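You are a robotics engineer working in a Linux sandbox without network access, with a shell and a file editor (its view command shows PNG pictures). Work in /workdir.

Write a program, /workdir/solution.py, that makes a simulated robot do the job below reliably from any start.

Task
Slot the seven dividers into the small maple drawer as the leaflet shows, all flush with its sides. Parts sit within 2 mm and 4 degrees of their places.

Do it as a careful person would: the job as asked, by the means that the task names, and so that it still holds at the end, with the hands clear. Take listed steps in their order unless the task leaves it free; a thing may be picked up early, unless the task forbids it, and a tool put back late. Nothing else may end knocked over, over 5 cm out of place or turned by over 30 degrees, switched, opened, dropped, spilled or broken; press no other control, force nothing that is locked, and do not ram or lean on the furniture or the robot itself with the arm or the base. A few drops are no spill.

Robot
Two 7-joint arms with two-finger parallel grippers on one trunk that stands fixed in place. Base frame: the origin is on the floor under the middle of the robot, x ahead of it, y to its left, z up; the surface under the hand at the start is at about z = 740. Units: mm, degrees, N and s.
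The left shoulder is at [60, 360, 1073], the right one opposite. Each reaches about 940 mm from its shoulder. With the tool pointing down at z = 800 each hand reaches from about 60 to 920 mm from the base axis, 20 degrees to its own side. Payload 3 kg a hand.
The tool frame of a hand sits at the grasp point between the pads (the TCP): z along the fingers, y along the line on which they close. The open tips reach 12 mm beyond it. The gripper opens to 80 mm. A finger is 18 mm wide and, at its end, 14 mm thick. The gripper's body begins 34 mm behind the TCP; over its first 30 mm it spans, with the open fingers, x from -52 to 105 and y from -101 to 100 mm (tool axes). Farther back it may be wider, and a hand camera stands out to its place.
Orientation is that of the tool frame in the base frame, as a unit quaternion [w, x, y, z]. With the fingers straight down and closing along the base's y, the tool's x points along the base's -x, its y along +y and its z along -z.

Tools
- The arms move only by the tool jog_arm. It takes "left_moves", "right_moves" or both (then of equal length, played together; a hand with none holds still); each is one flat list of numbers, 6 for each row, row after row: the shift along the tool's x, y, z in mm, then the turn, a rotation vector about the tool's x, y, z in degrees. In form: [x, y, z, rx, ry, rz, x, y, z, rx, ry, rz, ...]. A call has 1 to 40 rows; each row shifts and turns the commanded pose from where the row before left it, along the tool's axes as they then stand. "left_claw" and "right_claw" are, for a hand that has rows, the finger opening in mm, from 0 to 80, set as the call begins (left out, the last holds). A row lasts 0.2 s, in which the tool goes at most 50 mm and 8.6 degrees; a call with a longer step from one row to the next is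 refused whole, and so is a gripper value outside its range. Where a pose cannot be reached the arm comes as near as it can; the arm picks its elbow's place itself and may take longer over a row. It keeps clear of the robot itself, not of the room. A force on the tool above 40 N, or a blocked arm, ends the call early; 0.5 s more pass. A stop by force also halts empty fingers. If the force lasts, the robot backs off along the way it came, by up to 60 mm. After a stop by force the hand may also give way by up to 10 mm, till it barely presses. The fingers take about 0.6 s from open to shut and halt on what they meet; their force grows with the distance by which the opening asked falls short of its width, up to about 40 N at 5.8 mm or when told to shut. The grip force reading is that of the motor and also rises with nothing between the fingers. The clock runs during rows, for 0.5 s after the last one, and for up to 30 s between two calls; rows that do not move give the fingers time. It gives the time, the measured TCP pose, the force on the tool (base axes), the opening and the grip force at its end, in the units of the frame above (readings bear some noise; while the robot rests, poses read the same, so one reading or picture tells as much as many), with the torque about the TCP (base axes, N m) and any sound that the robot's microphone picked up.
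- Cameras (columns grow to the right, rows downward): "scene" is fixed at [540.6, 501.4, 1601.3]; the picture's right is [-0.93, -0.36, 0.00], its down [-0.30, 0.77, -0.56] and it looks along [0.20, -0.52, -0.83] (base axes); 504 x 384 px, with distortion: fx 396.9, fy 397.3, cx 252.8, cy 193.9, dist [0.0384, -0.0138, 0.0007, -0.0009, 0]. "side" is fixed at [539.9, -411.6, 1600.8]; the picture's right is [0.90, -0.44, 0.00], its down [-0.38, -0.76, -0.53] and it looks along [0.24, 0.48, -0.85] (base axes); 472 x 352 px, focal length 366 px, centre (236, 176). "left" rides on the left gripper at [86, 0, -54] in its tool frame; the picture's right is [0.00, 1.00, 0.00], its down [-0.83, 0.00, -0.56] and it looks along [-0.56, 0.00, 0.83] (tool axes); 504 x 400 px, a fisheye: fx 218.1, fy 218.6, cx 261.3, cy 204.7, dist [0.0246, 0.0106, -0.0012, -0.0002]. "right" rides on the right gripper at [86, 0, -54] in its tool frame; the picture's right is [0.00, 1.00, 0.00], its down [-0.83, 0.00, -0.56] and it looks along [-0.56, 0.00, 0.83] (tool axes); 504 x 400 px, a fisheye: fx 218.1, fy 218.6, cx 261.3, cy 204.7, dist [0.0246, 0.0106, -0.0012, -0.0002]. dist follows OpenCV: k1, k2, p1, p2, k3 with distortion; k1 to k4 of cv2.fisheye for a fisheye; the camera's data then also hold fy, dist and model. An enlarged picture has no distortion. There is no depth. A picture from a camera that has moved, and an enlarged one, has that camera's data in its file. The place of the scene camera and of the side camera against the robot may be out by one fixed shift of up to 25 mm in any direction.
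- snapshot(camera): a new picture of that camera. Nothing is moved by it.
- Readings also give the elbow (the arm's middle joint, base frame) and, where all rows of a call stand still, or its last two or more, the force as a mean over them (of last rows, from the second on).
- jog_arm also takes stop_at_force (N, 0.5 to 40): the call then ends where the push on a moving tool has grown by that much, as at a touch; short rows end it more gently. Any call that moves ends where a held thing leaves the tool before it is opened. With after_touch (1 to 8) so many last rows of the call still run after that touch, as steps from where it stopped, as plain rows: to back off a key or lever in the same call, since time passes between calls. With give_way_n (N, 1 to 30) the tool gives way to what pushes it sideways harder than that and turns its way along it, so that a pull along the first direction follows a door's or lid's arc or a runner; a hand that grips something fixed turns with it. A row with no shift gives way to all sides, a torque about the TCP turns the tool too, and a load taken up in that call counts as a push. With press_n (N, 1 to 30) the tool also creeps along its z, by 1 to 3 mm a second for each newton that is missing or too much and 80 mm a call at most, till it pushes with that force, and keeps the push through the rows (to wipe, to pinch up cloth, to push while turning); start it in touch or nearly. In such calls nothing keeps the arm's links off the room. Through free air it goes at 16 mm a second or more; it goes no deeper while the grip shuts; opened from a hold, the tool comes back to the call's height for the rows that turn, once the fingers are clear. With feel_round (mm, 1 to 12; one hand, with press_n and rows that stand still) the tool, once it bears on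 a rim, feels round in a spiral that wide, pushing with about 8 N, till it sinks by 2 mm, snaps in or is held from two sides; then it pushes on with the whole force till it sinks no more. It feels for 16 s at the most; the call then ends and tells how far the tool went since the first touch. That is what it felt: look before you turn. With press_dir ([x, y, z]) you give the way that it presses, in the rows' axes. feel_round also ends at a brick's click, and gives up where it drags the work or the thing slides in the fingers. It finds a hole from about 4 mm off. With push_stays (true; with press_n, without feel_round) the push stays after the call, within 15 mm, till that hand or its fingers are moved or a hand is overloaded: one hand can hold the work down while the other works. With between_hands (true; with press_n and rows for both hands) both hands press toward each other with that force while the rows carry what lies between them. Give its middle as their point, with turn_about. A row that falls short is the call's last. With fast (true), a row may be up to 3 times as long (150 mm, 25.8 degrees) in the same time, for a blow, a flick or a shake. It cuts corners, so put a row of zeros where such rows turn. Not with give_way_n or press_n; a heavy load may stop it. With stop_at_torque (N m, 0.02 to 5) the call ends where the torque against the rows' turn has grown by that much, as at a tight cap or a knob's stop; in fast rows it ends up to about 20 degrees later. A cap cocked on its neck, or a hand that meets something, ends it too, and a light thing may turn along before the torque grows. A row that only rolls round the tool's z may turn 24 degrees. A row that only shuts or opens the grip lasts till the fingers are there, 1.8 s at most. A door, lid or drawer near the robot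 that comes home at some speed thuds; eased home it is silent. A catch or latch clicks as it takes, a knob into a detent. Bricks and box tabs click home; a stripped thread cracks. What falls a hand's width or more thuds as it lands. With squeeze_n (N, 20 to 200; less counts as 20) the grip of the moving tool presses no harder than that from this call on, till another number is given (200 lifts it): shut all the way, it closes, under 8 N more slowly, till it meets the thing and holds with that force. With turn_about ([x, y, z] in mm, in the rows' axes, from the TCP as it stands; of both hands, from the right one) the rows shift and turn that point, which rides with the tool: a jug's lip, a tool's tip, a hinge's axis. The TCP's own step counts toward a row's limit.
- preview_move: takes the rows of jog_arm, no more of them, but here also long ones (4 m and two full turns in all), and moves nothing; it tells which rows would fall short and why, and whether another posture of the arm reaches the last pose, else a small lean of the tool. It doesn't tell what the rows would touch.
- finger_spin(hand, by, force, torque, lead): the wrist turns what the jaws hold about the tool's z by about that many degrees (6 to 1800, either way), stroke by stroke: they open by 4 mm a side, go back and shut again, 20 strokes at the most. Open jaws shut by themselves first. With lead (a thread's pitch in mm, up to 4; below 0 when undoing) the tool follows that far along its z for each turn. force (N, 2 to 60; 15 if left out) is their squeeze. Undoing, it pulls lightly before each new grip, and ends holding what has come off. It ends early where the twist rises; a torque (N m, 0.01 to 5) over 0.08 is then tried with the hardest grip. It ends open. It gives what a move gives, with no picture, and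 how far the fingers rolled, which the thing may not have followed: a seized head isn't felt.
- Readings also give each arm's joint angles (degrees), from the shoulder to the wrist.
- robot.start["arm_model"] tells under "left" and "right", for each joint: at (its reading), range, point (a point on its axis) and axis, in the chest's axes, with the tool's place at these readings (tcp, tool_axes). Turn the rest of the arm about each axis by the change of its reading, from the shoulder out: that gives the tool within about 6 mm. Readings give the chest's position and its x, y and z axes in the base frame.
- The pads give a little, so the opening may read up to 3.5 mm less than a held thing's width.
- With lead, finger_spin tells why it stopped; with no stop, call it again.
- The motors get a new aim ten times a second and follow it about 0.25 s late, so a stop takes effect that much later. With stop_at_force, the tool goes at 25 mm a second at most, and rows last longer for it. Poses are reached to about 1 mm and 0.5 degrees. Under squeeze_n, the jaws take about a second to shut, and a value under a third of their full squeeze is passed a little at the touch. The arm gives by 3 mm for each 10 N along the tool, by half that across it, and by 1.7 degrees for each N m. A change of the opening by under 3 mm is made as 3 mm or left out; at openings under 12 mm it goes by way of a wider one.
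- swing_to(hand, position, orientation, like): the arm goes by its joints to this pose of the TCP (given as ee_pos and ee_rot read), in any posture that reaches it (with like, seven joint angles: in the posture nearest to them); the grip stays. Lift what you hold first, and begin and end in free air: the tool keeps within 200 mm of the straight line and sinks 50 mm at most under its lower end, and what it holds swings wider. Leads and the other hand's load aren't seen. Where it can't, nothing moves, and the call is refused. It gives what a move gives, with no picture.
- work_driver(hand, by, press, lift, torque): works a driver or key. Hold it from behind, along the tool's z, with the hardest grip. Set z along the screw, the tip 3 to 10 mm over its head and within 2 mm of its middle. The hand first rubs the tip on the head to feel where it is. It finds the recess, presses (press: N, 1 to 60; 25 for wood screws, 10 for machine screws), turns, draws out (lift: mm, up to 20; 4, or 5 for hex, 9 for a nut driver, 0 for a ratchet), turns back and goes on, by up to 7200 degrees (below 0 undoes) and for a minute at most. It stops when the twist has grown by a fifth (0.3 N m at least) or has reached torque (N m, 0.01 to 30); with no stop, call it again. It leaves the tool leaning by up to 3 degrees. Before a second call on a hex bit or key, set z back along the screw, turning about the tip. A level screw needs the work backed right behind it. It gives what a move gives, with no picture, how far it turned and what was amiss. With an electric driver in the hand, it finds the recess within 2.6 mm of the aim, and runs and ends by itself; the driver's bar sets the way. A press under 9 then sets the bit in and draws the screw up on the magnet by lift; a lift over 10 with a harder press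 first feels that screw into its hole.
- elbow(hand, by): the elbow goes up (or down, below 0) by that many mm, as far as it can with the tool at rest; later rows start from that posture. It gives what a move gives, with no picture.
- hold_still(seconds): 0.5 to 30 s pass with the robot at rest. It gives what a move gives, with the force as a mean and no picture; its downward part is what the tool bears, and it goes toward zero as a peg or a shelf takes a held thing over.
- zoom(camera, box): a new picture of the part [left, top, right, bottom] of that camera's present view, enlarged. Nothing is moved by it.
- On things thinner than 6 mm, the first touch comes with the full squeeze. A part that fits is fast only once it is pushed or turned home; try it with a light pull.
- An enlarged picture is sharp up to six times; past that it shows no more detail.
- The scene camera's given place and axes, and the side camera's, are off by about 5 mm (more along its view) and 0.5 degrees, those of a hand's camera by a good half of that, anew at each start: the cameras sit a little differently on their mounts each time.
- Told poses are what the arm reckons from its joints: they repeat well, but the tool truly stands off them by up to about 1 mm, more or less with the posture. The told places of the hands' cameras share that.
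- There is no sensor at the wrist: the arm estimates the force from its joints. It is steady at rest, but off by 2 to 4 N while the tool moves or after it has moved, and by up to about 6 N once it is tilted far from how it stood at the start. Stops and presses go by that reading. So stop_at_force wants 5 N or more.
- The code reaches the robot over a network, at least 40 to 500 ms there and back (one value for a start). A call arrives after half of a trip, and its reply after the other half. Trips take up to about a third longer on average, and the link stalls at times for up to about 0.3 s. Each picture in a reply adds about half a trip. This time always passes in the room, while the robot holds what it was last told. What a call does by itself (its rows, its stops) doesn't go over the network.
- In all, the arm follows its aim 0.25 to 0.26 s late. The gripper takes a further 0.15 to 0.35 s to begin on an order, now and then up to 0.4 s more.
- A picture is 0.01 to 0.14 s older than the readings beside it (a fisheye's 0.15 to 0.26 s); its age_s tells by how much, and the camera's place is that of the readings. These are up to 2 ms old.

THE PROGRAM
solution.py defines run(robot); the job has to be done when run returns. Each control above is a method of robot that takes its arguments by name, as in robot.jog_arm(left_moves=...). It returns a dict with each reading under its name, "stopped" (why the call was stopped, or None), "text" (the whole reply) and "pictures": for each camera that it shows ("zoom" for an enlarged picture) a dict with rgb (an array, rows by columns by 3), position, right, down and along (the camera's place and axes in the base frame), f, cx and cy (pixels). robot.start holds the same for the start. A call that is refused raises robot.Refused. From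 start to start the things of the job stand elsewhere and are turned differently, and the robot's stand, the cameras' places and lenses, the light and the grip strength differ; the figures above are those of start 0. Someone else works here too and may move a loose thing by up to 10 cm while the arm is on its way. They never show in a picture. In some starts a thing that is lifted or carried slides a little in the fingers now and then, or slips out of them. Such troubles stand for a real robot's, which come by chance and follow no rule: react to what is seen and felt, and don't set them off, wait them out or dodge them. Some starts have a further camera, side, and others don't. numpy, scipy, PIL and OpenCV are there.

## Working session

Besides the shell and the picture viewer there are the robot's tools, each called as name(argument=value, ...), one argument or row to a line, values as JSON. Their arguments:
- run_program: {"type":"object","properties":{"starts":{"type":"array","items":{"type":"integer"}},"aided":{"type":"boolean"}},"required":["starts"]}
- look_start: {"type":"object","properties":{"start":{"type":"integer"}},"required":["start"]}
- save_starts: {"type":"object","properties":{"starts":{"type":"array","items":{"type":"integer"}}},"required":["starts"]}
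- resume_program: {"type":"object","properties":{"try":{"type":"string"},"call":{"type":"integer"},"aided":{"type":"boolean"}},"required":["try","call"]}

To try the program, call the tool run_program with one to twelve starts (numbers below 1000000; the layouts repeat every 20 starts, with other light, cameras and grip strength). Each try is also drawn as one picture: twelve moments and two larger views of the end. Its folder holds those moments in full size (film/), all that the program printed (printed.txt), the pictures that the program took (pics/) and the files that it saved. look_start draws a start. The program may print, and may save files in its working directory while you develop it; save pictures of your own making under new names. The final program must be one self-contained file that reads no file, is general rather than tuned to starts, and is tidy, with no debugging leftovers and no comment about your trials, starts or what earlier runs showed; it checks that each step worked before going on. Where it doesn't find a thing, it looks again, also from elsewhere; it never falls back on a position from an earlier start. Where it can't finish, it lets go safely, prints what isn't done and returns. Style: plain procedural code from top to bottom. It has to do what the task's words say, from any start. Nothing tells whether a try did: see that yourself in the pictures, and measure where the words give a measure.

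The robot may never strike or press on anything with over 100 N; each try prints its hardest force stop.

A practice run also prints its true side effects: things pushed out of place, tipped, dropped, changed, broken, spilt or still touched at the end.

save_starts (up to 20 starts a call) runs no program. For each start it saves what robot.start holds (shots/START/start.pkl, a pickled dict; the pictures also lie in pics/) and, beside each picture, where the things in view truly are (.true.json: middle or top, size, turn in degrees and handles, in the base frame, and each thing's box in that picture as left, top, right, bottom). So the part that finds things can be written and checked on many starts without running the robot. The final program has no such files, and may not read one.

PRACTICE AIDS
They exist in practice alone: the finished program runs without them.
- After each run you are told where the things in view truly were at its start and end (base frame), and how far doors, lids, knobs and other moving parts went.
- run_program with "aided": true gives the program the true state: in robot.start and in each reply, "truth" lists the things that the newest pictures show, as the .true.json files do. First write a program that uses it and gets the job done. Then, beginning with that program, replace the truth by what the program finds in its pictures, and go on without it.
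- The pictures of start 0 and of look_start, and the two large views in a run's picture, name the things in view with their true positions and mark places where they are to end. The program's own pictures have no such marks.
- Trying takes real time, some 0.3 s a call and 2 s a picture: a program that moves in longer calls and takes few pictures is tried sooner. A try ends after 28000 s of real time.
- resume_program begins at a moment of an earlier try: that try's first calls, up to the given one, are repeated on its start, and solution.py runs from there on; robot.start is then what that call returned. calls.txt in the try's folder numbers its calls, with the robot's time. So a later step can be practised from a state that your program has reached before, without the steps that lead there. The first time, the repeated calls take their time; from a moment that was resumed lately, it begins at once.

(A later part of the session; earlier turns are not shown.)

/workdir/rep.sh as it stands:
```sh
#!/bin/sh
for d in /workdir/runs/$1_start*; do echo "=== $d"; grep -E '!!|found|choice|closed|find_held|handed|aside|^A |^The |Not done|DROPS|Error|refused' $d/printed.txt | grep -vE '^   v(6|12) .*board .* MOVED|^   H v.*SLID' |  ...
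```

run_program(
  starts=[68,69,70,71,72,73,74,75,76,77,78,79],
)

```text
start 68: the program ran to its end; ended at 662 s after 283 calls; force stops 0; side effects: none; picture: runs/017_start68/film.png
truly, at the start (base frame, mm): small maple drawer middle [751.0, -41.0, 782.0], turned -177.0 degrees; cross divider middle [795.0, 160.0, 773.0], turned 0.0 degrees; long divider middle [795.0, 215.0, 773.0], turned 0.0 degrees; long divider middle [781.0, -307.0, 773.0], turned 0.0 degrees; cross divider middle [782.0, -252.0, 773.0], turned 0.0 degrees; short divider middle [735.0, 270.0, 773.0], turned 0.0 degrees; short divider middle [721.0, -361.0, 773.0], turned 0.0 degrees; short divider middle [841.0, -362.0, 773.0], turned 0.0 degrees; right divider board middle [781.0, -307.0, 751.0], turned -90.0 degrees; left divider board middle [795.0, 215.0, 751.0], turned -90.0 degrees
truly, at the end (base frame, mm): small maple drawer middle [728.0, -43.0, 782.0], turned -179.0 degrees; cross divider middle [730.0, -115.0, 775.0], turned 1.0 degrees; long divider middle [773.0, -63.0, 775.0], turned -89.0 degrees; long divider middle [684.0, -65.0, 775.0], turned -89.0 degrees; cross divider middle [728.0, -13.0, 775.0], turned 1.0 degrees; short divider middle [646.0, -66.0, 775.0], turned 1.0 degrees; short divider middle [810.0, -63.0, 775.0], turned 1.0 degrees; short divider middle [731.0, -152.0, 775.0], turned 91.0 degrees
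################################################################################################################################################################################################################################################################################################################################################################################################################################################################################################################################################################################################################################################################################################################################################################################################################################################################################################################################################################################################################################################################################################################################################################################################################################################################################################################################################################################################################################################################################################################################################################################################################################################################################################################################################################################################################################################################################################################################################################################################################################################################################################################################################################################################################################################################################################################################################################################################################################################################################################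################################################
stats {'enter': 12, 'entered': 7} real 1192 cpu 68

start 69: the program ran to its end; ended at 473 s after 236 calls; force stops 0; side effects: none; picture: runs/017_start69/film.png
truly, at the start (base frame, mm): small maple drawer middle [688.0, 45.0, 782.0], turned -98.0 degrees; cross divider middle [694.0, 264.0, 773.0], turned 0.0 degrees; long divider middle [693.0, 319.0, 773.0], turned 0.0 degrees; long divider middle [693.0, -220.0, 773.0], turned 2.0 degrees; cross divider middle [691.0, -165.0, 773.0], turned 2.0 degrees; short divider middle [633.0, 374.0, 773.0], turned 0.0 degrees; short divider middle [635.0, -277.0, 773.0], turned 2.0 degrees; short divider middle [755.0, -273.0, 773.0], turned 2.0 degrees; right divider board middle [693.0, -220.0, 751.0], turned -88.0 degrees; left divider board middle [693.0, 319.0, 751.0], turned -90.0 degrees
truly, at the end (base frame, mm): small maple drawer middle [674.0, 46.0, 782.0], turned -99.0 degrees; cross divider middle [746.0, 35.0, 775.0], turned -99.0 degrees; long divider middle [702.0, 87.0, 775.0], turned -8.0 degrees; long divider middle [689.0, -2.0, 775.0], turned -9.0 degrees; cross divider middle [645.0, 50.0, 775.0], turned 81.0 degrees; short divider middle [708.0, 124.0, 775.0], turned -98.0 degrees; short divider middle [783.0, 30.0, 775.0], turned -8.0 degrees; short divider middle [683.0, -38.0, 775.0], turned 81.0 degrees; left divider board middle [693.0, 319.0, 751.0], turned -90.0 degrees
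################################################################################################################################################################################################################################################################################################################################################################################################################################################################################################################################################################################################################################################################################################################################################################################################################################################################################################################################################################################################################################################################################################################################################################################################################################################################################################################################################################################################################################################################################################################################################################################################################################################################################################################################################################################################################################################################################################################################################################################################################################################################################################################################################################################################################################################################################################################################################################################################################################################################################################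##################################################
stats {'enter': 7, 'entered': 7} real 832 cpu 51

start 70: the program ran to its end; ended at 510 s after 234 calls; force stops 0; side effects: none; picture: runs/017_start70/film.png
truly, at the start (base frame, mm): small maple drawer middle [757.0, 58.0, 782.0], turned -90.0 degrees; cross divider middle [736.0, 254.0, 773.0], turned 4.0 degrees; long divider middle [733.0, 309.0, 773.0], turned 4.0 degrees; long divider middle [725.0, -187.0, 773.0], turned 0.0 degrees; cross divider middle [726.0, -132.0, 773.0], turned 0.0 degrees; short divider middle [669.0, 360.0, 773.0], turned 4.0 degrees; short divider middle [665.0, -242.0, 773.0], turned 0.0 degrees; short divider middle [785.0, -243.0, 773.0], turned 0.0 degrees; right divider board middle [725.0, -187.0, 751.0], turned -90.0 degrees; left divider board middle [733.0, 309.0, 751.0], turned -86.0 degrees
truly, at the end (base frame, mm): small maple drawer middle [741.0, 57.0, 782.0], turned -90.0 degrees; cross divider middle [813.0, 56.0, 775.0], turned -90.0 degrees; long divider middle [762.0, 101.0, 775.0], turned 0.0 degrees; long divider middle [762.0, 11.0, 775.0], turned 0.0 degrees; cross divider middle [711.0, 57.0, 775.0], turned 90.0 degrees; short divider middle [763.0, 139.0, 775.0], turned -90.0 degrees; short divider middle [851.0, 56.0, 775.0], turned 0.0 degrees; short divider middle [762.0, -26.0, 775.0], turned 89.0 degrees; left divider board middle [733.0, 309.0, 751.0], turned -86.0 degrees
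################################################################################################################################################################################################################################################################################################################################################################################################################################################################################################################################################################################################################################################################################################################################################################################################################################################################################################################################################################################################################################################################################################################################################################################################################################################################################################################################################################################################################################################################################################################################################################################################################################################################################################################################################################################################################################################################################################################################################################################################################################################################################################################################################################################################################################################################################################################################################################################################################################################################################################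##################################################
stats {'enter': 7, 'entered': 7} real 865 cpu 50

start 71: the program ran to its end; ended at 642 s after 264 calls; force stops 0; side effects: none; picture: runs/017_start71/film.png
truly, at the start (base frame, mm): small maple drawer middle [690.0, 32.0, 782.0], turned -87.0 degrees; cross divider middle [678.0, 234.0, 773.0], turned 1.0 degrees; long divider middle [677.0, 289.0, 773.0], turned 1.0 degrees; long divider middle [695.0, -215.0, 773.0], turned 0.0 degrees; cross divider middle [695.0, -160.0, 773.0], turned 0.0 degrees; short divider middle [616.0, 343.0, 773.0], turned 1.0 degrees; short divider middle [635.0, -270.0, 773.0], turned 0.0 degrees; short divider middle [755.0, -270.0, 773.0], turned 0.0 degrees; left divider board middle [677.0, 289.0, 751.0], turned -89.0 degrees; right divider board middle [695.0, -215.0, 751.0], turned -90.0 degrees
truly, at the end (base frame, mm): small maple drawer middle [675.0, 31.0, 782.0], turned -87.0 degrees; cross divider middle [747.0, 34.0, 775.0], turned -87.0 degrees; long divider middle [694.0, 77.0, 775.0], turned 3.0 degrees; long divider middle [698.0, -13.0, 775.0], turned 3.0 degrees; cross divider middle [645.0, 29.0, 775.0], turned 93.0 degrees; short divider middle [692.0, 115.0, 775.0], turned -87.0 degrees; short divider middle [784.0, 37.0, 775.0], turned 3.0 degrees; short divider middle [701.0, -50.0, 775.0], turned 93.0 degrees; left divider board middle [677.0, 289.0, 751.0], turned -89.0 degrees
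################################################################################################################################################################################################################################################################################################################################################################################################################################################################################################################################################################################################################################################################################################################################################################################################################################################################################################################################################################################################################################################################################################################################################################################################################################################################################################################################################################################################################################################################################################################################################################################################################################################################################################################################################################################################################################################################################################################################################################################################################################################################################################################################################################################################################################################################################################################################################################################################################################################################################################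####################################
stats {'enter': 7, 'entered': 7, 'search': 1} real 1019 cpu 59

start 72: the program ran to its end; ended at 515 s after 240 calls; force stops 0; side effects: none; picture: runs/017_start72/film.png
truly, at the start (base frame, mm): small maple drawer middle [689.0, 85.0, 782.0], turned 94.0 degrees; cross divider middle [696.0, 315.0, 773.0], turned 6.0 degrees; long divider middle [691.0, 370.0, 773.0], turned 6.0 degrees; long divider middle [695.0, -165.0, 773.0], turned 0.0 degrees; cross divider middle [695.0, -110.0, 773.0], turned 0.0 degrees; short divider middle [625.0, 418.0, 773.0], turned 6.0 degrees; short divider middle [635.0, -220.0, 773.0], turned 0.0 degrees; short divider middle [755.0, -220.0, 773.0], turned 0.0 degrees; left divider board middle [691.0, 370.0, 751.0], turned -84.0 degrees; right divider board middle [695.0, -165.0, 751.0], turned -90.0 degrees
truly, at the end (base frame, mm): small maple drawer middle [674.0, 86.0, 782.0], turned 93.0 degrees; cross divider middle [601.0, 82.0, 775.0], turned -87.0 degrees; long divider middle [649.0, 129.0, 775.0], turned -177.0 degrees; long divider middle [655.0, 40.0, 775.0], turned -177.0 degrees; cross divider middle [703.0, 87.0, 775.0], turned 93.0 degrees; short divider middle [647.0, 166.0, 775.0], turned -87.0 degrees; short divider middle [657.0, 3.0, 775.0], turned 93.0 degrees; short divider middle [564.0, 80.0, 775.0], turned 3.0 degrees; left divider board middle [690.0, 370.0, 751.0], turned -84.0 degrees
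################################################################################################################################################################################################################################################################################################################################################################################################################################################################################################################################################################################################################################################################################################################################################################################################################################################################################################################################################################################################################################################################################################################################################################################################################################################################################################################################################################################################################################################################################################################################################################################################################################################################################################################################################################################################################################################################################################################################################################################################################################################################################################################################################################################################################################################################################################################################################################################################################################################################################################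##################################################
stats {'enter': 7, 'entered': 7} real 848 cpu 49

start 73: the program ran to its end; ended at 478 s after 218 calls; force stops 0; side effects: none; picture: runs/017_start73/film.png
truly, at the start (base frame, mm): small maple drawer middle [642.0, 119.0, 782.0], turned -91.0 degrees; cross divider middle [630.0, 319.0, 773.0], turned 0.0 degrees; long divider middle [630.0, 374.0, 773.0], turned 0.0 degrees; long divider middle [633.0, -156.0, 773.0], turned -2.0 degrees; cross divider middle [635.0, -101.0, 773.0], turned -2.0 degrees; short divider middle [570.0, 429.0, 773.0], turned 0.0 degrees; short divider middle [572.0, -209.0, 773.0], turned -2.0 degrees; short divider middle [692.0, -212.0, 773.0], turned -2.0 degrees; right divider board middle [633.0, -156.0, 751.0], turned -92.0 degrees; left divider board middle [630.0, 374.0, 751.0], turned -90.0 degrees
truly, at the end (base frame, mm): 
########################################################################################################################################################################################################################################################################################################################################################################################################################################################################################################################################################################################################################################################################################################################################################################################################################################################################################################################################################################################################################################################################################################################################################################################################################################################################################################################################################################################################################################################################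##########################################################################################################################################################################################################################################################################################################################################################################################################################################################################################################################################################################################################################################################################################################################################################################################################################################################################################################################################################################################################################################################################
stats {'enter': 7, 'entered': 7} real 829 cpu 49

start 74: the program ran to its end; ended at 506 s after 235 calls; force stops 0; side effects: none; picture: runs/017_start74/film.png
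truly, at the start (base frame, mm): small maple drawer middle [794.0, 33.0, 782.0], turned -86.0 degrees; cross divider middle [791.0, 255.0, 773.0], turned 0.0 degrees; long divider middle [792.0, 310.0, 773.0], turned 0.0 degrees; long divider middle [795.0, -215.0, 773.0], turned 0.0 degrees; cross divider middle [795.0, -160.0, 773.0], turned 0.0 degrees; short divider middle [732.0, 365.0, 773.0], turned 0.0 degrees; short divider middle [735.0, -270.0, 773.0], turned 0.0 degrees; short divider middle [855.0, -270.0, 773.0], turned 0.0 degrees; right divider board middle [795.0, -215.0, 751.0], turned -90.0 degrees; left divider board middle [792.0, 310.0, 751.0], turned -90.0 degrees
truly, at the end (base frame, mm): small maple drawer middle [777.0, 30.0, 782.0], turned -87.0 degrees; cross divider middle [849.0, 34.0, 775.0], turned -87.0 degrees; long divider middle [795.0, 76.0, 775.0], turned 3.0 degrees; long divider middle [801.0, -14.0, 775.0], turned 3.0 degrees; cross divider middle [747.0, 28.0, 775.0], turned 93.0 degrees; short divider middle [794.0, 114.0, 775.0], turned -86.0 degrees; short divider middle [887.0, 37.0, 775.0], turned 4.0 degrees; short divider middle [803.0, -51.0, 775.0], turned 93.0 degrees
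################################################################################################################################################################################################################################################################################################################################################################################################################################################################################################################################################################################################################################################################################################################################################################################################################################################################################################################################################################################################################################################################################################################################################################################################################################################################################################################################################################################################################################################################################################################################################################################################################################################################################################################################################################################################################################################################################################################################################################################################################################################################################################################################################################################################################################################################################################################################################################################################################################################################################################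##################################################
stats {'enter': 7, 'entered': 7} real 873 cpu 50

start 75: the program ran to its end; ended at 448 s after 218 calls; force stops 0; side effects: none; picture: runs/017_start75/film.png
truly, at the start (base frame, mm): small maple drawer middle [591.0, 99.0, 782.0], turned -92.0 degrees; cross divider middle [581.0, 311.0, 773.0], turned -4.0 degrees; long divider middle [585.0, 366.0, 773.0], turned -4.0 degrees; long divider middle [590.0, -163.0, 773.0], turned 0.0 degrees; cross divider middle [590.0, -108.0, 773.0], turned 0.0 degrees; short divider middle [529.0, 425.0, 773.0], turned -4.0 degrees; short divider middle [530.0, -218.0, 773.0], turned 0.0 degrees; short divider middle [650.0, -218.0, 773.0], turned 0.0 degrees; right divider board middle [590.0, -163.0, 751.0], turned -90.0 degrees; left divider board middle [585.0, 366.0, 751.0], turned -94.0 degrees
truly, at the end (base frame, mm): small maple drawer middle [587.0, 99.0, 782.0], turned -92.0 degrees; cross divider middle [660.0, 96.0, 775.0], turned -92.0 degrees; long divider middle [610.0, 143.0, 775.0], turned -2.0 degrees; long divider middle [607.0, 53.0, 775.0], turned -2.0 degrees; cross divider middle [558.0, 100.0, 775.0], turned 88.0 degrees; short divider middle [697.0, 95.0, 775.0], turned -2.0 degrees; short divider middle [611.0, 180.0, 775.0], turned -92.0 degrees; short divider middle [606.0, 16.0, 775.0], turned 88.0 degrees; left divider board middle [585.0, 366.0, 751.0], turned -94.0 degrees; right divider board middle [590.0, -162.0, 751.0], turned -90.0 degrees
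################################################################################################################################################################################################################################################################################################################################################################################################################################################################################################################################################################################################################################################################################################################################################################################################################################################################################################################################################################################################################################################################################################################################################################################################################################################################################################################################################################################################################################################################################################################################################################################################################################################################################################################################################################################################################################################################################################################################################################################################################################################################################################################################################################################################################################################################################################################################################################################################################################################################################################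##################################################
stats {'enter': 7, 'entered': 7} real 808 cpu 51

start 76: the program ran to its end; ended at 448 s after 218 calls; force stops 0; side effects: none; picture: runs/017_start76/film.png
truly, at the start (base frame, mm): small maple drawer middle [583.0, 146.0, 782.0], turned -84.0 degrees; cross divider middle [595.0, 360.0, 773.0], turned 0.0 degrees; long divider middle [595.0, 415.0, 773.0], turned 0.0 degrees; long divider middle [592.0, -111.0, 773.0], turned 0.0 degrees; cross divider middle [591.0, -56.0, 773.0], turned 0.0 degrees; short divider middle [535.0, 470.0, 773.0], turned 0.0 degrees; short divider middle [532.0, -166.0, 773.0], turned 0.0 degrees; short divider middle [652.0, -165.0, 773.0], turned 0.0 degrees; right divider board middle [592.0, -111.0, 751.0], turned -90.0 degrees; left divider board middle [595.0, 415.0, 751.0], turned -90.0 degrees
truly, at the end (base frame, mm): small maple drawer middle [579.0, 146.0, 782.0], turned -85.0 degrees; cross divider middle [650.0, 153.0, 775.0], turned -85.0 degrees; long divider middle [596.0, 193.0, 775.0], turned 5.0 degrees; long divider middle [604.0, 103.0, 775.0], turned 5.0 degrees; cross divider middle [549.0, 143.0, 775.0], turned -85.0 degrees; short divider middle [687.0, 156.0, 775.0], turned 6.0 degrees; short divider middle [592.0, 230.0, 775.0], turned -85.0 degrees; short divider middle [608.0, 66.0, 775.0], turned 95.0 degrees; left divider board middle [595.0, 415.0, 751.0], turned -90.0 degrees
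################################################################################################################################################################################################################################################################################################################################################################################################################################################################################################################################################################################################################################################################################################################################################################################################################################################################################################################################################################################################################################################################################################################################################################################################################################################################################################################################################################################################################################################################################################################################################################################################################################################################################################################################################################################################################################################################################################################################################################################################################################################################################################################################################################################################################################################################################################################################################################################################################################################################################################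##################################################
stats {'enter': 7, 'entered': 7} real 794 cpu 50

start 77: the program ran to its end; ended at 494 s after 251 calls; force stops 0; side effects: none; picture: runs/017_start77/film.png
truly, at the start (base frame, mm): small maple drawer middle [739.0, 87.0, 782.0], turned -94.0 degrees; cross divider middle [723.0, 289.0, 773.0], turned -2.0 degrees; long divider middle [725.0, 344.0, 773.0], turned -2.0 degrees; long divider middle [745.0, -165.0, 773.0], turned 0.0 degrees; cross divider middle [745.0, -110.0, 773.0], turned 0.0 degrees; short divider middle [666.0, 401.0, 773.0], turned -2.0 degrees; short divider middle [685.0, -220.0, 773.0], turned 0.0 degrees; short divider middle [805.0, -220.0, 773.0], turned 0.0 degrees; right divider board middle [745.0, -165.0, 751.0], turned -90.0 degrees; left divider board middle [725.0, 344.0, 751.0], turned -92.0 degrees
truly, at the end (base frame, mm): small maple drawer middle [723.0, 90.0, 782.0], turned -94.0 degrees; cross divider middle [795.0, 84.0, 775.0], turned -94.0 degrees; long divider middle [747.0, 133.0, 775.0], turned -4.0 degrees; long divider middle [741.0, 43.0, 775.0], turned -4.0 degrees; cross divider middle [693.0, 91.0, 775.0], turned 86.0 degrees; short divider middle [750.0, 171.0, 775.0], turned -94.0 degrees; short divider middle [833.0, 82.0, 775.0], turned -4.0 degrees; short divider middle [739.0, 6.0, 775.0], turned 86.0 degrees; left divider board middle [725.0, 344.0, 751.0], turned -92.0 degrees
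################################################################################################################################################################################################################################################################################################################################################################################################################################################################################################################################################################################################################################################################################################################################################################################################################################################################################################################################################################################################################################################################################################################################################################################################################################################################################################################################################################################################################################################################################################################################################################################################################################################################################################################################################################################################################################################################################################################################################################################################################################################################################################################################################################################################################################################################################################################################################################################################################################################################################################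##################################################
stats {'enter': 9, 'entered': 7} real 907 cpu 59

start 78: the program ran to its end; ended at 598 s after 290 calls; force stops 0; side effects: none; picture: runs/017_start78/film.png
truly, at the start (base frame, mm): small maple drawer middle [605.0, 115.0, 782.0], turned -89.0 degrees; cross divider middle [595.0, 310.0, 773.0], turned 0.0 degrees; long divider middle [595.0, 365.0, 773.0], turned 0.0 degrees; long divider middle [579.0, -160.0, 773.0], turned 3.0 degrees; cross divider middle [576.0, -105.0, 773.0], turned 3.0 degrees; short divider middle [535.0, 420.0, 773.0], turned 0.0 degrees; short divider middle [522.0, -219.0, 773.0], turned 3.0 degrees; short divider middle [642.0, -211.0, 773.0], turned 3.0 degrees; right divider board middle [579.0, -160.0, 751.0], turned -87.0 degrees; left divider board middle [595.0, 365.0, 751.0], turned -90.0 degrees; drawer leaflet middle [873.0, 100.0, 873.0], turned -90.0 degrees
truly, at the end (base frame, mm): small maple drawer middle [602.0, 113.0, 782.0], turned -90.0 degrees; cross divider middle [674.0, 113.0, 775.0], turned -90.0 degrees; long divider middle [623.0, 158.0, 775.0], turned 0.0 degrees; long divider middle [624.0, 68.0, 775.0], turned 0.0 degrees; cross divider middle [572.0, 113.0, 775.0], turned -90.0 degrees; short divider middle [711.0, 113.0, 775.0], turned 0.0 degrees; short divider middle [623.0, 196.0, 775.0], turned -90.0 degrees; short divider middle [624.0, 30.0, 775.0], turned 90.0 degrees; left divider board middle [595.0, 365.0, 751.0], turned -90.0 degrees; right divider board middle [579.0, -160.0, 751.0], turned -87.0 degrees
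################################################################################################################################################################################################################################################################################################################################################################################################################################################################################################################################################################################################################################################################################################################################################################################################################################################################################################################################################################################################################################################################################################################################################################################################################################################################################################################################################################################################################################################################################################################################################################################################################################################################################################################################################################################################################################################################################################################################################################################################################################################################################################################################################################################################################################################################################################################################################################################################################################################################################################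###################################
stats {'enter': 12, 'entered': 7, 'search': 1} real 1112 cpu 80

start 79: the program ran to its end; ended at 410 s after 217 calls; force stops 0; side effects: none; picture: runs/017_start79/film.png
truly, at the start (base frame, mm): small maple drawer middle [603.0, -11.0, 782.0], turned -89.0 degrees; cross divider middle [571.0, 201.0, 773.0], turned -7.0 degrees; long divider middle [578.0, 256.0, 773.0], turned -7.0 degrees; long divider middle [595.0, -265.0, 773.0], turned 0.0 degrees; cross divider middle [595.0, -210.0, 773.0], turned 0.0 degrees; short divider middle [525.0, 318.0, 773.0], turned -7.0 degrees; short divider middle [535.0, -320.0, 773.0], turned 0.0 degrees; short divider middle [655.0, -320.0, 773.0], turned 0.0 degrees; left divider board middle [578.0, 256.0, 751.0], turned -97.0 degrees; right divider board middle [595.0, -265.0, 751.0], turned -90.0 degrees; drawer leaflet middle [873.0, 0.0, 873.0], turned -90.0 degrees
truly, at the end (base frame, mm): 
########################################################################################################################################################################################################################################################################################################################################################################################################################################################################################################################################################################################################################################################################################################################################################################################################################################################################################################################################################################################################################################################################################################################################################################################################################################################################################################################################################################################################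##########################################################################################################################################################################################################################################################################################################################################################################################################################################################################################################################################################################################################################################################################################################################################################################################################################################################################################################################################################################################################################################################################################################################################
stats {'enter': 7, 'entered': 7} real 752 cpu 50
```

```bash
cd /workdir && ./rep.sh 017; for s in 68 77 78; do echo "#### $s"; grep -B3 -A3 'entry failed' runs/017_start$s/printed.txt | cut -c1-220; done
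```

```text
=== /workdir/runs/017_start68
   !! entry failed cross up 0
   !! entry failed long 0
   !! entry failed long 1
   !! entry failed long 2
   !! entry failed cross down 0
=== /workdir/runs/017_start69
=== /workdir/runs/017_start70
=== /workdir/runs/017_start71
!! put_aside t=506.9 v90 call 210 right grip [ -3.71   0.56   4.82 -14.76  -0.02 179.25] failures 0
   !! t=519.8 right stopped in row 11 (right hand): the force on the tool changed by as much as was asked; the commanded pose now lies on the row's line, as far along as  F [-0.4 -0.8  1.2] w 9.0 at [ 627.7 -364.8  791.5]
   aside [ 624.83 -364.32  796.86    0.16    0.19  179.75] J [-26, 28, 27, 115, -16, 50, 10]
!! search t=524.6 v90 call 216 right short last [ 624.83 -364.32  796.86    0.16    0.19  179.75]
   found True t=546.5 v95 call 227 [ 632.52 -364.09  740.18 -179.71   -0.2    -0.24] seated False rel seat [ 100.6   393.97  -63.14   -4.96 -179.72    0.43]
   choice ('right', 'w 9.0 open 28 cost 0 hold at [  0.  -0. -45.] z [0. 0. 1.] x [-1.  0.  0.]', 'passes', 0)
   closed t=565.2 v95 call 233 right w 9.0 open 28 cost 0 hold at [  0.  -0. -45.] z [0. 0. 1.] x [-1.  0.  0.] reads 9.0 F [-1.2 -1.3 -0.2] J [-20, 34, 18, 120, -21, 28, 13]
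=== /workdir/runs/017_start72
=== /workdir/runs/017_start73
=== /workdir/runs/017_start74
=== /workdir/runs/017_start75
=== /workdir/runs/017_start76
=== /workdir/runs/017_start77
   !! entry failed long 0
   !! entry failed long 1
=== /workdir/runs/017_start78
   !! entry failed cross up 0
   !! entry failed long 0
   !! entry failed long 1
   !! entry failed long 2
   !! entry failed long 3
!! put_aside t=290.3 v66 call 136 right grip [ 2.14  0.57  9.85 -0.02  7.86 -0.17] failures 4
   !! t=299.1 right stopped in row 11 (right hand): the force on the tool changed by as much as was asked; the commanded pose now lies on the row's line, as far along as  F [-0.5 -1.   0.8] w 8.9 at [ 517.1 -313.2  784.6]
   aside [ 517.86 -312.55  794.75   -0.24   -0.4     3.14] J [8, 8, -2, 150, -1, 14, 3]
!! search t=303.4 v66 call 142 right long last [ 517.86 -312.55  794.75   -0.24   -0.4     3.14]
   found True t=321.4 v71 call 153 [ 516.51 -313.31  794.49   -1.02   -0.09    3.21] seated False rel seat [-112.67 -382.96   -8.29   -1.02    0.      2.67]
   choice ('right', 'w 9.0 open 28 cost 0 hold at [  0.   0. -10.] z [ 0.  0. -1.] x [-1.  0. -0.]', 'passes', 0)
   closed t=341.0 v71 call 159 right w 9.0 open 28 cost 0 hold at [  0.   0. -10.] z [ 0.  0. -1.] x [-1.  0. -0.] reads 8.9 F [ 1.1 -0.4 -0.7] J [12, 21, -5, 144, 2, 16, 2]
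=== /workdir/runs/017_start79
#### 68
   H v18 t=120.5 x 2.4 y [0.6 0.3] z [27.9 38.7] F [-0.2  0.4 -0.2] | grip [ 0.9   0.34  9.67 -0.6   0.06] m 0.97 s 1.01 | drawer 0.86/920 d [ 0.76  0.19 -0.39 -0.06] | miss [ 0.6 -0.4 -0.5  0.2 -0.1  0.3]
     v20 t=130.0 x 1.4 y [ 0.3 -0. ] z [-2.9  4.9] F [3.4 1.  3.5] | grip [ 1.33  0.35  9.6  -0.46  0.13] m 1.00 s 1.03 | drawer 0.85/750 d [-0.29  0.21 -0.18 -0.04] | miss [-0.4  0.3 -1.4  0.1  0.2  0.1]
     v22 t=137.2 x -1.5 y [-0.2  0.5] z [ -1.2 -12.3] F [0.2 0.1 2. ] | grip [1.31 0.35 9.76 1.86 0.06] m 0.96 s 0.87 | drawer 0.84/769 d [-0.04 -1.16  0.12 -0.1 ] | miss [ 0.2  0.3 -0.1  0.   0.5 -0.2]
   !! entry failed cross up 0
   H v24 t=144.2 x 1.3 y [-0.1  0.6] z [29.3 35.7] F [ 0.9  0.9 -1.1] | grip [1.34 0.35 9.77 1.91 0.08] m 0.97 s 1.03 | drawer 0.87/921 d [-0.03 -0.02 -0.12  0.07] | miss [ 0.3  0.1 -0.3 -0.1  0.1 -0.1]
     v26 t=153.9 x 0.9 y [-0.1  0.3] z [-4.6  4.5] F [ 1.  -0.2 -0.2] | grip [1.24 0.37 9.86 1.86 0.31] m 0.99 s 1.05 | drawer 0.86/738 d [ 0.12 -0.03  0.04 -0.05] | miss [ 0.1  0.  -0.4  0.1  0.1  0. ]
     v28 t=161.1 x 1.6 y [-0.5  0.1] z [-7.5 -6.5] F [-2.4  1.8  0.7] | grip [1.07 0.36 9.92 1.55 0.09] m 0.98 s 1.07 | drawer 0.86/756 d [-0.64 -1.88  0.18 -0.31] | miss [ 0.7  0.3 -0.1 -0.1  0.1 -0.1]
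--
   H v48 t=266.4 x 1.8 y [-0.8  0.5] z [27.7 35.7] F [-0.4 -0.6 -2. ] | grip [ 0.63  0.41 10.39 -0.13  0.02] m 0.91 s 0.76 | drawer 0.90/1140 d [-0.51 -0.77 -0.05  0.04] | miss [ 0.   0.4  0.2 -0.1 -0.  -0.2]
     v50 t=275.8 x 0.8 y [ 0.  -0.7] z [-4.9  3.5] F [-0.8 -1.3 -1.1] | grip [ 0.62  0.43 10.38 -0.44  0.01] m 0.90 s 0.79 | drawer 0.91/1006 d [ 0.08 -0.02  0.31 -0.01] | miss [-0.   0.5 -0.1  0.2  0.2  0.2]
     v52 t=283.0 x -0.5 y [-0.7 -0.7] z [-9.  -2.1] F [-5.3 -1.1  2.8] | grip [ 1.    0.45 10.43  0.92 -0.02] m 0.87 s 0.62 | drawer 0.94/922 d [ 0.1   0.1  -0.24  0.  ] | miss [-1.5  0.6 -1.2 -0.   0.1  0.1]
   !! entry failed long 0
   H v54 t=290.0 x 1.8 y [ 0.1 -0.9] z [27.1 36.4] F [ 0.7 -0.9 -1. ] | grip [ 0.84  0.42 10.52  0.93  0.03] m 0.92 s 0.73 | drawer 0.91/1119 d [ 0.2  -0.03 -0.04  0.1 ] | miss [-0.1  0.3  0.3 -0.1  0.1  0.2]
     v56 t=300.0 x 0.6 y [ 0.1 -0.4] z [-4.2  2.9] F [-0.1  0.2 -2. ] | grip [ 0.91  0.43 10.57  0.42  0.12] m 0.92 s 0.73 | drawer 0.91/1004 d [ 0.23 -0.17  0.25 -0.  ] | miss [ 0.2  0.2 -0.  -0.1 -0.   0.3]
     v58 t=307.4 x 2.7 y [ 0.  -0.5] z [-12.9  -0.7] F [-2.2 -2.6  0.7] | grip [ 1.25  0.44 10.59  3.14 -0.  ] m 0.89 s 0.78 | drawer 0.92/917 d [-0.19  0.17 -0.03 -0.02] | miss [ 0.1  0.2 -0.2  0.1  0.1 -0. ]
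   !! entry failed long 1
   H v60 t=314.3 x 1.8 y [-0.2  0.8] z [27.6 36.1] F [-0.6 -1.5 -0.4] | grip [ 1.26  0.43 10.6   3.19  0.01] m 0.91 s 0.91 | drawer 0.90/1107 d [ 0.19  0.05 -0.23  0.  ] | miss [ 0.1 -0.3  0.4 -0.1 -0.1 -0.1]
     v62 t=324.6 x -0.1 y [-0.3  0.3] z [-2.9  1.5] F [-0.1 -0.6 -0.9] | grip [ 1.24  0.44 10.6   1.94  0.04] m 0.84 s 0.62 | drawer 0.92/979 d [-0.26 -0.15  0.36 -0.  ] | miss [-0.4  0.2 -0.2  0.2  0.  -0.1]
     v64 t=331.8 x 2.3 y [-0.2 -1. ] z [-11.8  -0.7] F [-1.5 -1.4 -0.5] | grip [ 1.29  0.5  10.64  4.14 -0.14] m 0.73 s 0.66 | drawer 0.91/929 d [ 0.16  0.04 -0.17  0.02] | miss [ 0.1  0.5 -0.4  0.1  0.3 -0. ]
   !! entry failed long 2
   H v66 t=338.7 x 2.1 y [-0.3 -0.3] z [28.1 37.2] F [ 0.2  0.3 -0.9] | grip [ 1.31  0.49 10.65  4.2  -0.19] m 0.77 s 0.77 | drawer 0.91/1110 d [ 0.01  0.09 -0.24 -0.02] | miss [ 0.1  0.3 -0.3  0.1  0.  -0.1]
     v68 t=349.1 x 1.1 y [-0.1  0. ] z [-5.4  3.5] F [-1.5 -0.7 -1.6] | grip [ 1.34  0.5  10.65  4.12 -0.22] m 0.73 s 0.74 | drawer 0.92/972 d [ 0.23 -0.5  -0.01 -0.01] | miss [ 0.4  0.6  0.4 -0.   0.   0. ]
     v70 t=356.4 x -0.4 y [-0.5 -0.3] z [-7.5 -6.1] F [-3.5 -1.1 -1.5] | grip [ 1.12  0.52 10.72  4.25 -0.18] m 0.72 s 0.80 | drawer 0.92/919 d [ 0.07 -0.09  0.16 -0.07] | miss [-0.9  0.4 -0.2 -0.1  0.  -0.1]
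--
   H v78 t=399.7 x 1.3 y [-0.2  0. ] z [30.4 33.9] F [-1.4 -1.1 -0.1] | grip [ 0.98  0.51 10.03  0.65 -0.06] m 0.91 s 0.68 | drawer 0.83/1279 d [-0.24  0.26  0.02  0.01] | miss [ 0.1 -0.2 -0.1  0.   0.2 -0. ]
     v80 t=409.4 x 1.9 y [ 0.5 -0.4] z [-5.1  4.2] F [-1.9  0.2 -0.3] | grip [ 1.62  0.52 10.03  0.68 -0.21] m 0.96 s 0.83 | drawer 0.84/1071 d [0.33 0.01 0.28 0.03] | miss [-0.2 -0.3 -0.3 -0.1 -0.1  0. ]
     v82 t=416.8 x 2.4 y [0.4 0. ] z [-12.4  -0.9] F [-3.1  0.3 -0.6] | grip [ 1.16  0.52 10.16 -2.07 -0.03] m 0.96 s 0.74 | drawer 0.82/1052 d [ 0.08 -0.21 -0.07  0.04] | miss [ 0.1  0.2 -0.2  0.2 -0.1  0.2]
   !! entry failed cross down 0
   H v84 t=423.7 x 1.6 y [ 0.4 -0.7] z [27.4 36.4] F [-0.2  0.8 -1.6] | grip [ 0.8   0.54 10.32 -2.28 -0.06] m 0.96 s 0.81 | drawer 0.83/1284 d [-0.19 -0.1  -0.28 -0.01] | miss [ 0.3  0.1  0.4  0.2 -0.   0.2]
     v86 t=433.3 x 1.9 y [ 0.4 -0.3] z [-5.5  3.5] F [0.5 0.3 0.1] | grip [ 0.84  0.51 10.35 -2.26 -0.25] m 0.99 s 0.87 | drawer 0.84/1088 d [ 0.15 -0.07  0.21  0.01] | miss [-0.8 -0.   0.2  0.1 -0.  -0.1]
     v88 t=440.6 x 1.6 y [0.5 0.2] z [-7.2 -6.8] F [-2.7  0.2  1.4] | grip [ 0.82  0.53 10.35 -2.4  -0.02] m 0.95 s 0.81 | drawer 0.81/1089 d [ 0.84 -1.54  0.36  0.05] | miss [ 0.1 -0.6 -0.3 -0.2 -0.   0.2]
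#### 77
   H v30 t=154.3 x 3.8 y [ 0.6 -0. ] z [26.3 37.7] F [ 0.2 -0.4 -1.9] | grip [-0.13  0.26  9.52 -0.64  0.08] m 0.96 s 0.97 | drawer 0.86/882 d [-0.01  0.3  -0.39 -0.02] | miss [-0.6  0.1  0.4 -0.2  0.1  0.2]
     v32 t=163.0 x 1.7 y [ 0.4 -0.3] z [-3.8  3.5] F [ 0.9 -0.  -1.2] | grip [ 0.55  0.27  9.46 -0.34  0.13] m 0.96 s 0.99 | drawer 0.87/718 d [-0.03  0.08  0.26 -0.02] | miss [-0.4  0.1 -0.7  0.1  0.1  0.2]
     v34 t=168.9 x 0.1 y [ 0.  -0.3] z [ -2.5 -11.4] F [ 2.3  1.2 -0.6] | grip [0.56 0.25 9.53 1.78 0.32] m 0.93 s 0.82 | drawer 0.86/687 d [-1.61  0.26 -0.07  0.29] | miss [-0.3  0.3  0.1  0.2  0.  -0. ]
   !! entry failed long 0
   H v36 t=174.3 x 1.5 y [ 0.8 -0.2] z [28.3 36.3] F [-0.3 -0.6 -1.9] | grip [0.55 0.28 9.58 1.75 0.19] m 0.95 s 0.98 | drawer 0.84/859 d [-0.17  0.13 -0.32  0.  ] | miss [ 0.4  0.3 -0.  -0.   0.   0.1]
     v38 t=183.1 x 0.1 y [ 0.9 -0.2] z [-1.8  0.9] F [ 2.7 -0.9 -1.1] | grip [0.65 0.28 9.67 3.39 0.12] m 0.96 s 0.88 | drawer 0.88/707 d [-0.03  0.18  0.35 -0.05] | miss [-0.5  0.6 -0.4  0.3 -0.1  0. ]
   !! entry failed long 1
   H v40 t=188.3 x 2.0 y [ 1.1 -0.3] z [27.8 35.6] F [ 0.1  0.1 -1.3] | grip [0.67 0.29 9.7  3.33 0.1 ] m 0.94 s 1.00 | drawer 0.86/843 d [ 0.16 -0.33 -0.23  0.02] | miss [-0.2 -0.   0.5 -0.1  0.   0.3]
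     v42 t=197.3 x 0.9 y [-0.4 -0.6] z [-4.3  3.7] F [ 0.5  0.1 -1.7] | grip [0.67 0.27 9.72 3.73 0.23] m 0.96 s 0.98 | drawer 0.88/695 d [ 0.16  0.77 -0.14  0.08] | miss [-0.3  0.3 -0.1  0.1 -0.1  0. ]
     v44 t=203.3 x 1.2 y [ 0.2 -0.1] z [-8.4 -6.4] F [ 0.2  0.6 -0.3] | grip [0.49 0.27 9.77 3.39 0.15] m 0.95 s 0.95 | drawer 0.86/662 d [-0.68  0.3   0.27  0.21] | miss [-0.   0.4  0.1  0.1 -0.1 -0.3]
#### 78
   H v16 t=91.5 x 2.1 y [0.1 0.8] z [28.9 35. ] F [-3.4 -1.5 -1.7] | grip [-0.01  0.3   9.97 -0.38 -0.1 ] m 0.86 s 0.98 | drawer 0.85/879 d [ 0.34 -0.48  0.23 -0.23] | miss [-0.1 -0.3 -0.1 -0.1 -0.1 -0.2]
     v18 t=100.4 x 0.8 y [-0.4  0.7] z [-4.2  3.7] F [-2.9  0.2 -1. ] | grip [-0.2   0.29  9.99 -0.92  0.02] m 0.85 s 0.97 | drawer 0.86/704 d [-0.07 -0.29  0.23  0.  ] | miss [-0.4 -0.3 -0.5 -0.1  0.1 -0.1]
     v20 t=106.6 x 2.2 y [-0.4  0.4] z [-12.3  -0.5] F [-3.   0.5  0.1] | grip [ 0.16  0.26 10.14  1.66  0.1 ] m 0.74 s 0.73 | drawer 0.87/730 d [ 0.28 -0.05 -0.22 -0.15] | miss [-0.4  0.2 -0.2 -0.2  0.1 -0. ]
   !! entry failed cross up 0
   H v22 t=112.2 x 2.1 y [ 0.2 -0.7] z [28.2 36.4] F [-2.9  0.9 -1.8] | grip [-0.06  0.27 10.23  1.72  0.12] m 0.68 s 0.81 | drawer 0.86/878 d [-0.3  -0.21 -0.08  0.  ] | miss [-0.3 -0.  -0.2  0.  -0.1  0.3]
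     v24 t=121.5 x 1.2 y [-0.2 -0. ] z [-5.4  3.3] F [-2.4 -0.5 -1.6] | grip [ 0.01  0.26 10.23  1.49  0.15] m 0.70 s 0.75 | drawer 0.88/699 d [-0.36 -0.36  0.2  -0.13] | miss [-0.1 -0.2  0.2  0.1  0.   0.1]
     v26 t=127.7 x 0.5 y [0.  0.5] z [-7.9 -6.1] F [-2.1 -1.6 -1.9] | grip [-0.06  0.25 10.29  1.77 -0.03] m 0.88 s 0.98 | drawer 0.87/716 d [-0.27 -0.57 -0.   -0.13] | miss [-0.6 -0.5  0.1 -0.  -0.1 -0.1]
--
   H v46 t=214.4 x 2.5 y [ 0.5 -1.2] z [26.8 37.1] F [ 0.9  1.  -1.6] | grip [-0.29  0.5   9.74 -0.66 -0.17] m 0.98 s 1.03 | drawer 0.85/1034 d [-0.15  0.8  -0.47  0.26] | miss [-0.   0.   0.6  0.1  0.1  0. ]
     v48 t=223.2 x 1.0 y [-0.7  0.1] z [-2.5  0.9] F [ 1.5 -0.3 -0.4] | grip [ 0.43  0.55  9.72  0.26 -0.25] m 0.96 s 0.97 | drawer 0.86/869 d [ 0.21 -0.1   0.28 -0.05] | miss [-0.6 -0.3 -0.   0.2  0.4 -0. ]
     v50 t=229.4 x 0.4 y [-1.   0.5] z [ -3.4 -10.8] F [-0.9 -2.8  0.3] | grip [ 1.3   0.49  9.69  1.63 -0.12] m 0.96 s 0.92 | drawer 0.84/836 d [-0.74 -0.35 -0.28 -0.11] | miss [-0.3 -0.4  0.4  0.2  0.3 -0.1]
   !! entry failed long 0
   H v52 t=235.0 x 2.0 y [-1.1 -0.2] z [28.  35.2] F [ 1.3 -1.4 -0.9] | grip [ 1.3   0.5   9.73  1.71 -0.15] m 0.95 s 0.99 | drawer 0.85/1006 d [0.06 0.16 0.13 0.04] | miss [-0.2 -0.4  0.3  0.1  0.1 -0.2]
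     v54 t=243.7 x 0.9 y [-1.6  0.2] z [-3.3  1.9] F [ 0.8 -0.8  0.5] | grip [ 1.74  0.51  9.64  2.47 -0.09] m 0.98 s 0.98 | drawer 0.85/858 d [-0.06  0.09  0.01 -0.02] | miss [-0.3 -0.4  0.1  0.3  0.1 -0.2]
     v56 t=250.0 x -1.6 y [-0.4 -0.1] z [ -2.9 -10.4] F [ 0.3 -1.   0.6] | grip [ 1.81  0.48  9.72  4.1  -0.05] m 0.94 s 0.90 | drawer 0.81/838 d [-0.13  0.    0.05 -0.01] | miss [ 0.2 -0.  -0.3  0.2  0.1 -0. ]
   !! entry failed long 1
   H v58 t=255.7 x 1.8 y [-0.1 -0.2] z [28.1 35.6] F [ 1.3 -0.1 -0.7] | grip [ 1.84  0.49  9.74  4.04 -0.09] m 0.93 s 0.94 | drawer 0.85/986 d [ 0.29 -0.19 -0.04  0.02] | miss [-0.1 -0.4  0.2 -0.   0.2  0. ]
     v60 t=265.3 x 1.2 y [-0.8 -0.2] z [-3.2  3. ] F [ 1.4 -0.9 -1.1] | grip [ 2.29  0.47  9.63  4.67 -0.05] m 0.90 s 0.85 | drawer 0.82/847 d [ 0.02  0.26 -0.07 -0.03] | miss [-0.4 -0.1 -0.4  0.1  0.  -0. ]
     v62 t=271.7 x -1.4 y [-0.3 -0.4] z [ -2.6 -11.1] F [-0.  -0.7 -0.3] | grip [ 2.33  0.51  9.7   6.63 -0.09] m 0.97 s 0.80 | drawer 0.80/818 d [-0.11 -0.11  0.16 -0.02] | miss [-0.3 -0.5 -0.2  0.   0.   0. ]
   !! entry failed long 2
   H v64 t=277.5 x 2.0 y [ 0.5 -0.4] z [28.3 35. ] F [ 0.3 -1.2 -1.6] | grip [ 2.35  0.49  9.73  6.64 -0.18] m 0.89 s 0.89 | drawer 0.84/961 d [-0.02 -0.14 -0.28  0.04] | miss [-0.1 -0.2  0.6  0.   0.2  0.2]
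     v66 t=287.0 x -0.4 y [-0.2 -0.3] z [-1.7  1.3] F [-0.4 -0.3 -0.2] | grip [ 2.14  0.57  9.85  7.86 -0.17] m 0.87 s 0.72 | drawer 0.83/806 d [ 0.03  0.29  0.02 -0.03] | miss [-0.2  0.1 -0.3  0.2  0.1  0.1]
   !! entry failed long 3
!! put_aside t=290.3 v66 call 136 right grip [ 2.14  0.57  9.85 -0.02  7.86 -0.17] failures 4
   !! t=299.1 right stopped in row 11 (right hand): the force on the tool changed by as much as was asked; the commanded pose now lies on the row's line, as far along as  F [-0.5 -1.   0.8] w 8.9 at [ 517.1 -313.2  784.6
   aside [ 517.86 -312.55  794.75   -0.24   -0.4     3.14] J [8, 8, -2, 150, -1, 14, 3]
```

```bash
cd /workdir && grep -H 'MOVED' runs/0{09,10,11,12,14,16,17}_start*/printed.txt 2>/dev/null | grep -vE ' v(6|7|12|13) ' | cut -c1-200 | head -20; ls runs | cut -d_ -f1 | uniq -c | tr '\n' ' '; echo; grep -H 'held thing left' runs/*/printed.txt | sed 's/the held thing left the tool; the commanded pose is now the measured one//' | cut -c1-170; ls runs/017_start70; sed -n 1,12p runs/017_start70/calls.txt | cut -c1-200
```

```text
runs/011_start19/printed.txt:   v17 t=88.4 right seen board 0.72/671 searched d [-29.39  15.19   0.74   0.19] at [ 595.05 -264.83  801.23    0.19] !! MOVED
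runs/012_start28/printed.txt:   v22 t=113.6 right seen board 0.80/667 searched d [29.05 24.82  0.82 -1.09] at [ 781.4  -307.98  799.33   -1.09] !! MOVED
runs/012_start32/printed.txt:   v22 t=109.1 right seen board 0.74/668 searched d [26.97 21.02  0.81 -0.23] at [ 695.95 -165.62  801.56   -0.23] !! MOVED
runs/014_start42/printed.txt:   v11 t=52.7 left seen board 0.75/636 searched d [ -7.34 -25.93   0.95  -0.26] at [696.05 214.94 800.82  -0.26] !! MOVED
runs/014_start42/printed.txt:   v17 t=84.2 right seen board 0.72/670 searched d [-17.5   11.02   0.75  -1.88] at [ 685.02 -287.77  800.94   -1.88] !! MOVED
runs/014_start53/printed.txt:   v16 t=87.5 left seen board 0.73/643 searched d [-33.75 -14.3    0.99  -0.69] at [629.98 373.39 801.4   -0.69] !! MOVED
runs/014_start53/printed.txt:   v22 t=122.3 right seen board 0.77/641 searched d [-30.31  -3.88   0.98  -1.66] at [ 633.46 -155.86  801.29   -1.66] !! MOVED
runs/014_start55/printed.txt:   v11 t=56.9 left seen board 0.73/633 searched d [-27.53  -1.89   0.63  -3.72] at [584.25 366.51 800.32  -3.72] !! MOVED
runs/014_start55/printed.txt:   v22 t=115.0 right seen board 0.80/671 searched d [-21.71   9.21   0.83   0.15] at [ 590.41 -163.2   800.9     0.15] !! MOVED
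      1 002       1 003       1 004       1 005       1 006       1 007       1 008       1 009       1 010       2 011      12 012       1 013      12 014       1 015      12 016      12 017 
runs/011_start0/printed.txt:   !! t=723.9 right stopped in row 7 (right hand):  F [ 1.4 -2.2  2.2] w 0.0 at [616.2 -65.4 833.3]
runs/012_start29/printed.txt:   !! t=84.2 left stopped in row 19 (left hand):  F [ 0.6 -1.1 -0.2] w 0.0 at [753.7  42.6 908.6]
runs/012_start29/printed.txt:stopped in row 19 (left hand): 
runs/012_start30/printed.txt:   !! t=264.9 right stopped in row 4 (right hand):  F [-0.2  0.1 -0.6] w 0.0 at [ 725.8 -131.4  903.2]
runs/012_start30/printed.txt:stopped in row 4 (right hand): 
runs/012_start32/printed.txt:   !! t=233.1 left stopped in row 4 (left hand):  F [ 0.1  0.1 -1.1] w 0.0 at [690.  370.6 895.9]
runs/012_start32/printed.txt:stopped in row 4 (left hand): 
runs/014_start44/printed.txt:   !! t=118.7 left stopped in row 5 (left hand):  F [ 0.2 -0.3 -1.1] w 0.0 at [589.3 424.1 909.6]
runs/014_start44/printed.txt:   !! t=155.9 right stopped in row 3 (right hand):  F [-0.2 -0.2  1.1] w 0.0 at [ 594.9 -122.3  881.5]
runs/014_start45/printed.txt:   !! t=197.9 right stopped in row 2 (right hand):  F [ 1.3  0.7 -0.1] w 0.0 at [ 687.6 -208.6  859.8]
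runs/014_start46/printed.txt:   !! t=225.7 right stopped in row 6 (right hand):  F [-1.7 -2.  -0.4] w 0.0 at [ 745.9 -163.3  813.6]
runs/014_start47/printed.txt:   !! t=375.2 right stopped in row 2 (right hand):  F [ 0.2 -1.1  1. ] w 0.0 at [ 754.1 -173.3  861. ]
runs/014_start54/printed.txt:   !! t=143.8 left stopped in row 4 (left hand):  F [ 1.  -0.7 -0.5] w 0.0 at [791.7 309.7 905.6]
runs/016_start21/printed.txt:   !! t=86.7 left stopped in row 4 (left hand):  F [-0.6  0.4 -0.8] w 0.0 at [568.3 157.7 895.4]
runs/016_start21/printed.txt:   !! t=434.4 right stopped in row 6 (right hand):  F [ 1.3  0.6 -2.6] w 0.0 at [ 655.3 -369.5  814.8]
runs/016_start23/printed.txt:   !! t=253.2 left stopped in row 3 (left hand):  F [-0.8  0.4  0.5] w 0.0 at [657.2 394.8 979.1]
runs/016_start28/printed.txt:   !! t=603.2 right stopped in row 4 (right hand):  F [ 0.8 -0.9  0.6] w 0.0 at [ 733.4 -457.4  911. ]
runs/016_start30/printed.txt:   !! t=135.1 left stopped in row 8 (left hand):  F [ 0.2  0.8 -0.7] w 0.0 at [654.5  57.1 825.3]
runs/016_start58/printed.txt:   !! t=86.8 left stopped in row 6 (left hand):  F [-0.3  0.4  0. ] w 0.0 at [598.  303.5 908.7]
runs/016_start58/printed.txt:   !! t=520.5 left stopped in row 4 (left hand):  F [ 0.3 -0.2 -0.2] w 0.0 at [535.1 419.6 893.7]
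calls.txt
film
film.png
h018.pkl
h020.pkl
h022.pkl
h024.pkl
h030.pkl
h032.pkl
h034.pkl
h036.pkl
h042.pkl
h044.pkl
h046.pkl
h048.pkl
h054.pkl
h056.pkl
h058.pkl
h060.pkl
h066.pkl
h068.pkl
h070.pkl
h072.pkl
h078.pkl
h080.pkl
h082.pkl
h084.pkl
h090.pkl
h092.pkl
h094.pkl
h096.pkl
pics
printed.txt
solution.py
v001.pkl
v002.pkl
v003.pkl
v004.pkl
v005.pkl
v006.pkl
v007.pkl
v008.pkl
v009.pkl
v010.pkl
v011.pkl
v012.pkl
v013.pkl
v014.pkl
v015.pkl
v016.pkl
v017.pkl
v018.pkl
v019.pkl
v020.pkl
v021.pkl
v022.pkl
v023.pkl
v024.pkl
v025.pkl
v026.pkl
v027.pkl
v028.pkl
v029.pkl
v030.pkl
v031.pkl
v032.pkl
v033.pkl
v034.pkl
v035.pkl
v036.pkl
v037.pkl
v038.pkl
v039.pkl
v040.pkl
v041.pkl
v042.pkl
v043.pkl
v044.pkl
v045.pkl
v046.pkl
v047.pkl
v048.pkl
v049.pkl
v050.pkl
v051.pkl
v052.pkl
v053.pkl
v054.pkl
v055.pkl
v056.pkl
v057.pkl
v058.pkl
v059.pkl
v060.pkl
v061.pkl
v062.pkl
v063.pkl
v064.pkl
v065.pkl
v066.pkl
v067.pkl
v068.pkl
v069.pkl
v070.pkl
v071.pkl
v072.pkl
v073.pkl
v074.pkl
v075.pkl
v076.pkl
v077.pkl
v078.pkl
v079.pkl
v080.pkl
v081.pkl
v082.pkl
v083.pkl
v084.pkl
v085.pkl
v086.pkl
v087.pkl
v088.pkl
v089.pkl
v090.pkl
v091.pkl
v092.pkl
v093.pkl
v094.pkl
v095.pkl
v096.pkl
v097.pkl
v098.pkl
v099.pkl
v100.pkl
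1 2.9 s jog_arm
2 5.2 s jog_arm
3 5.5 s snapshot
4 12.2 s jog_arm
5 12.4 s snapshot
6 17.0 s jog_arm
7 17.2 s snapshot
8 22.5 s jog_arm
9 22.8 s snapshot
10 29.3 s jog_arm
11 29.5 s snapshot
12 34.7 s jog_arm
```

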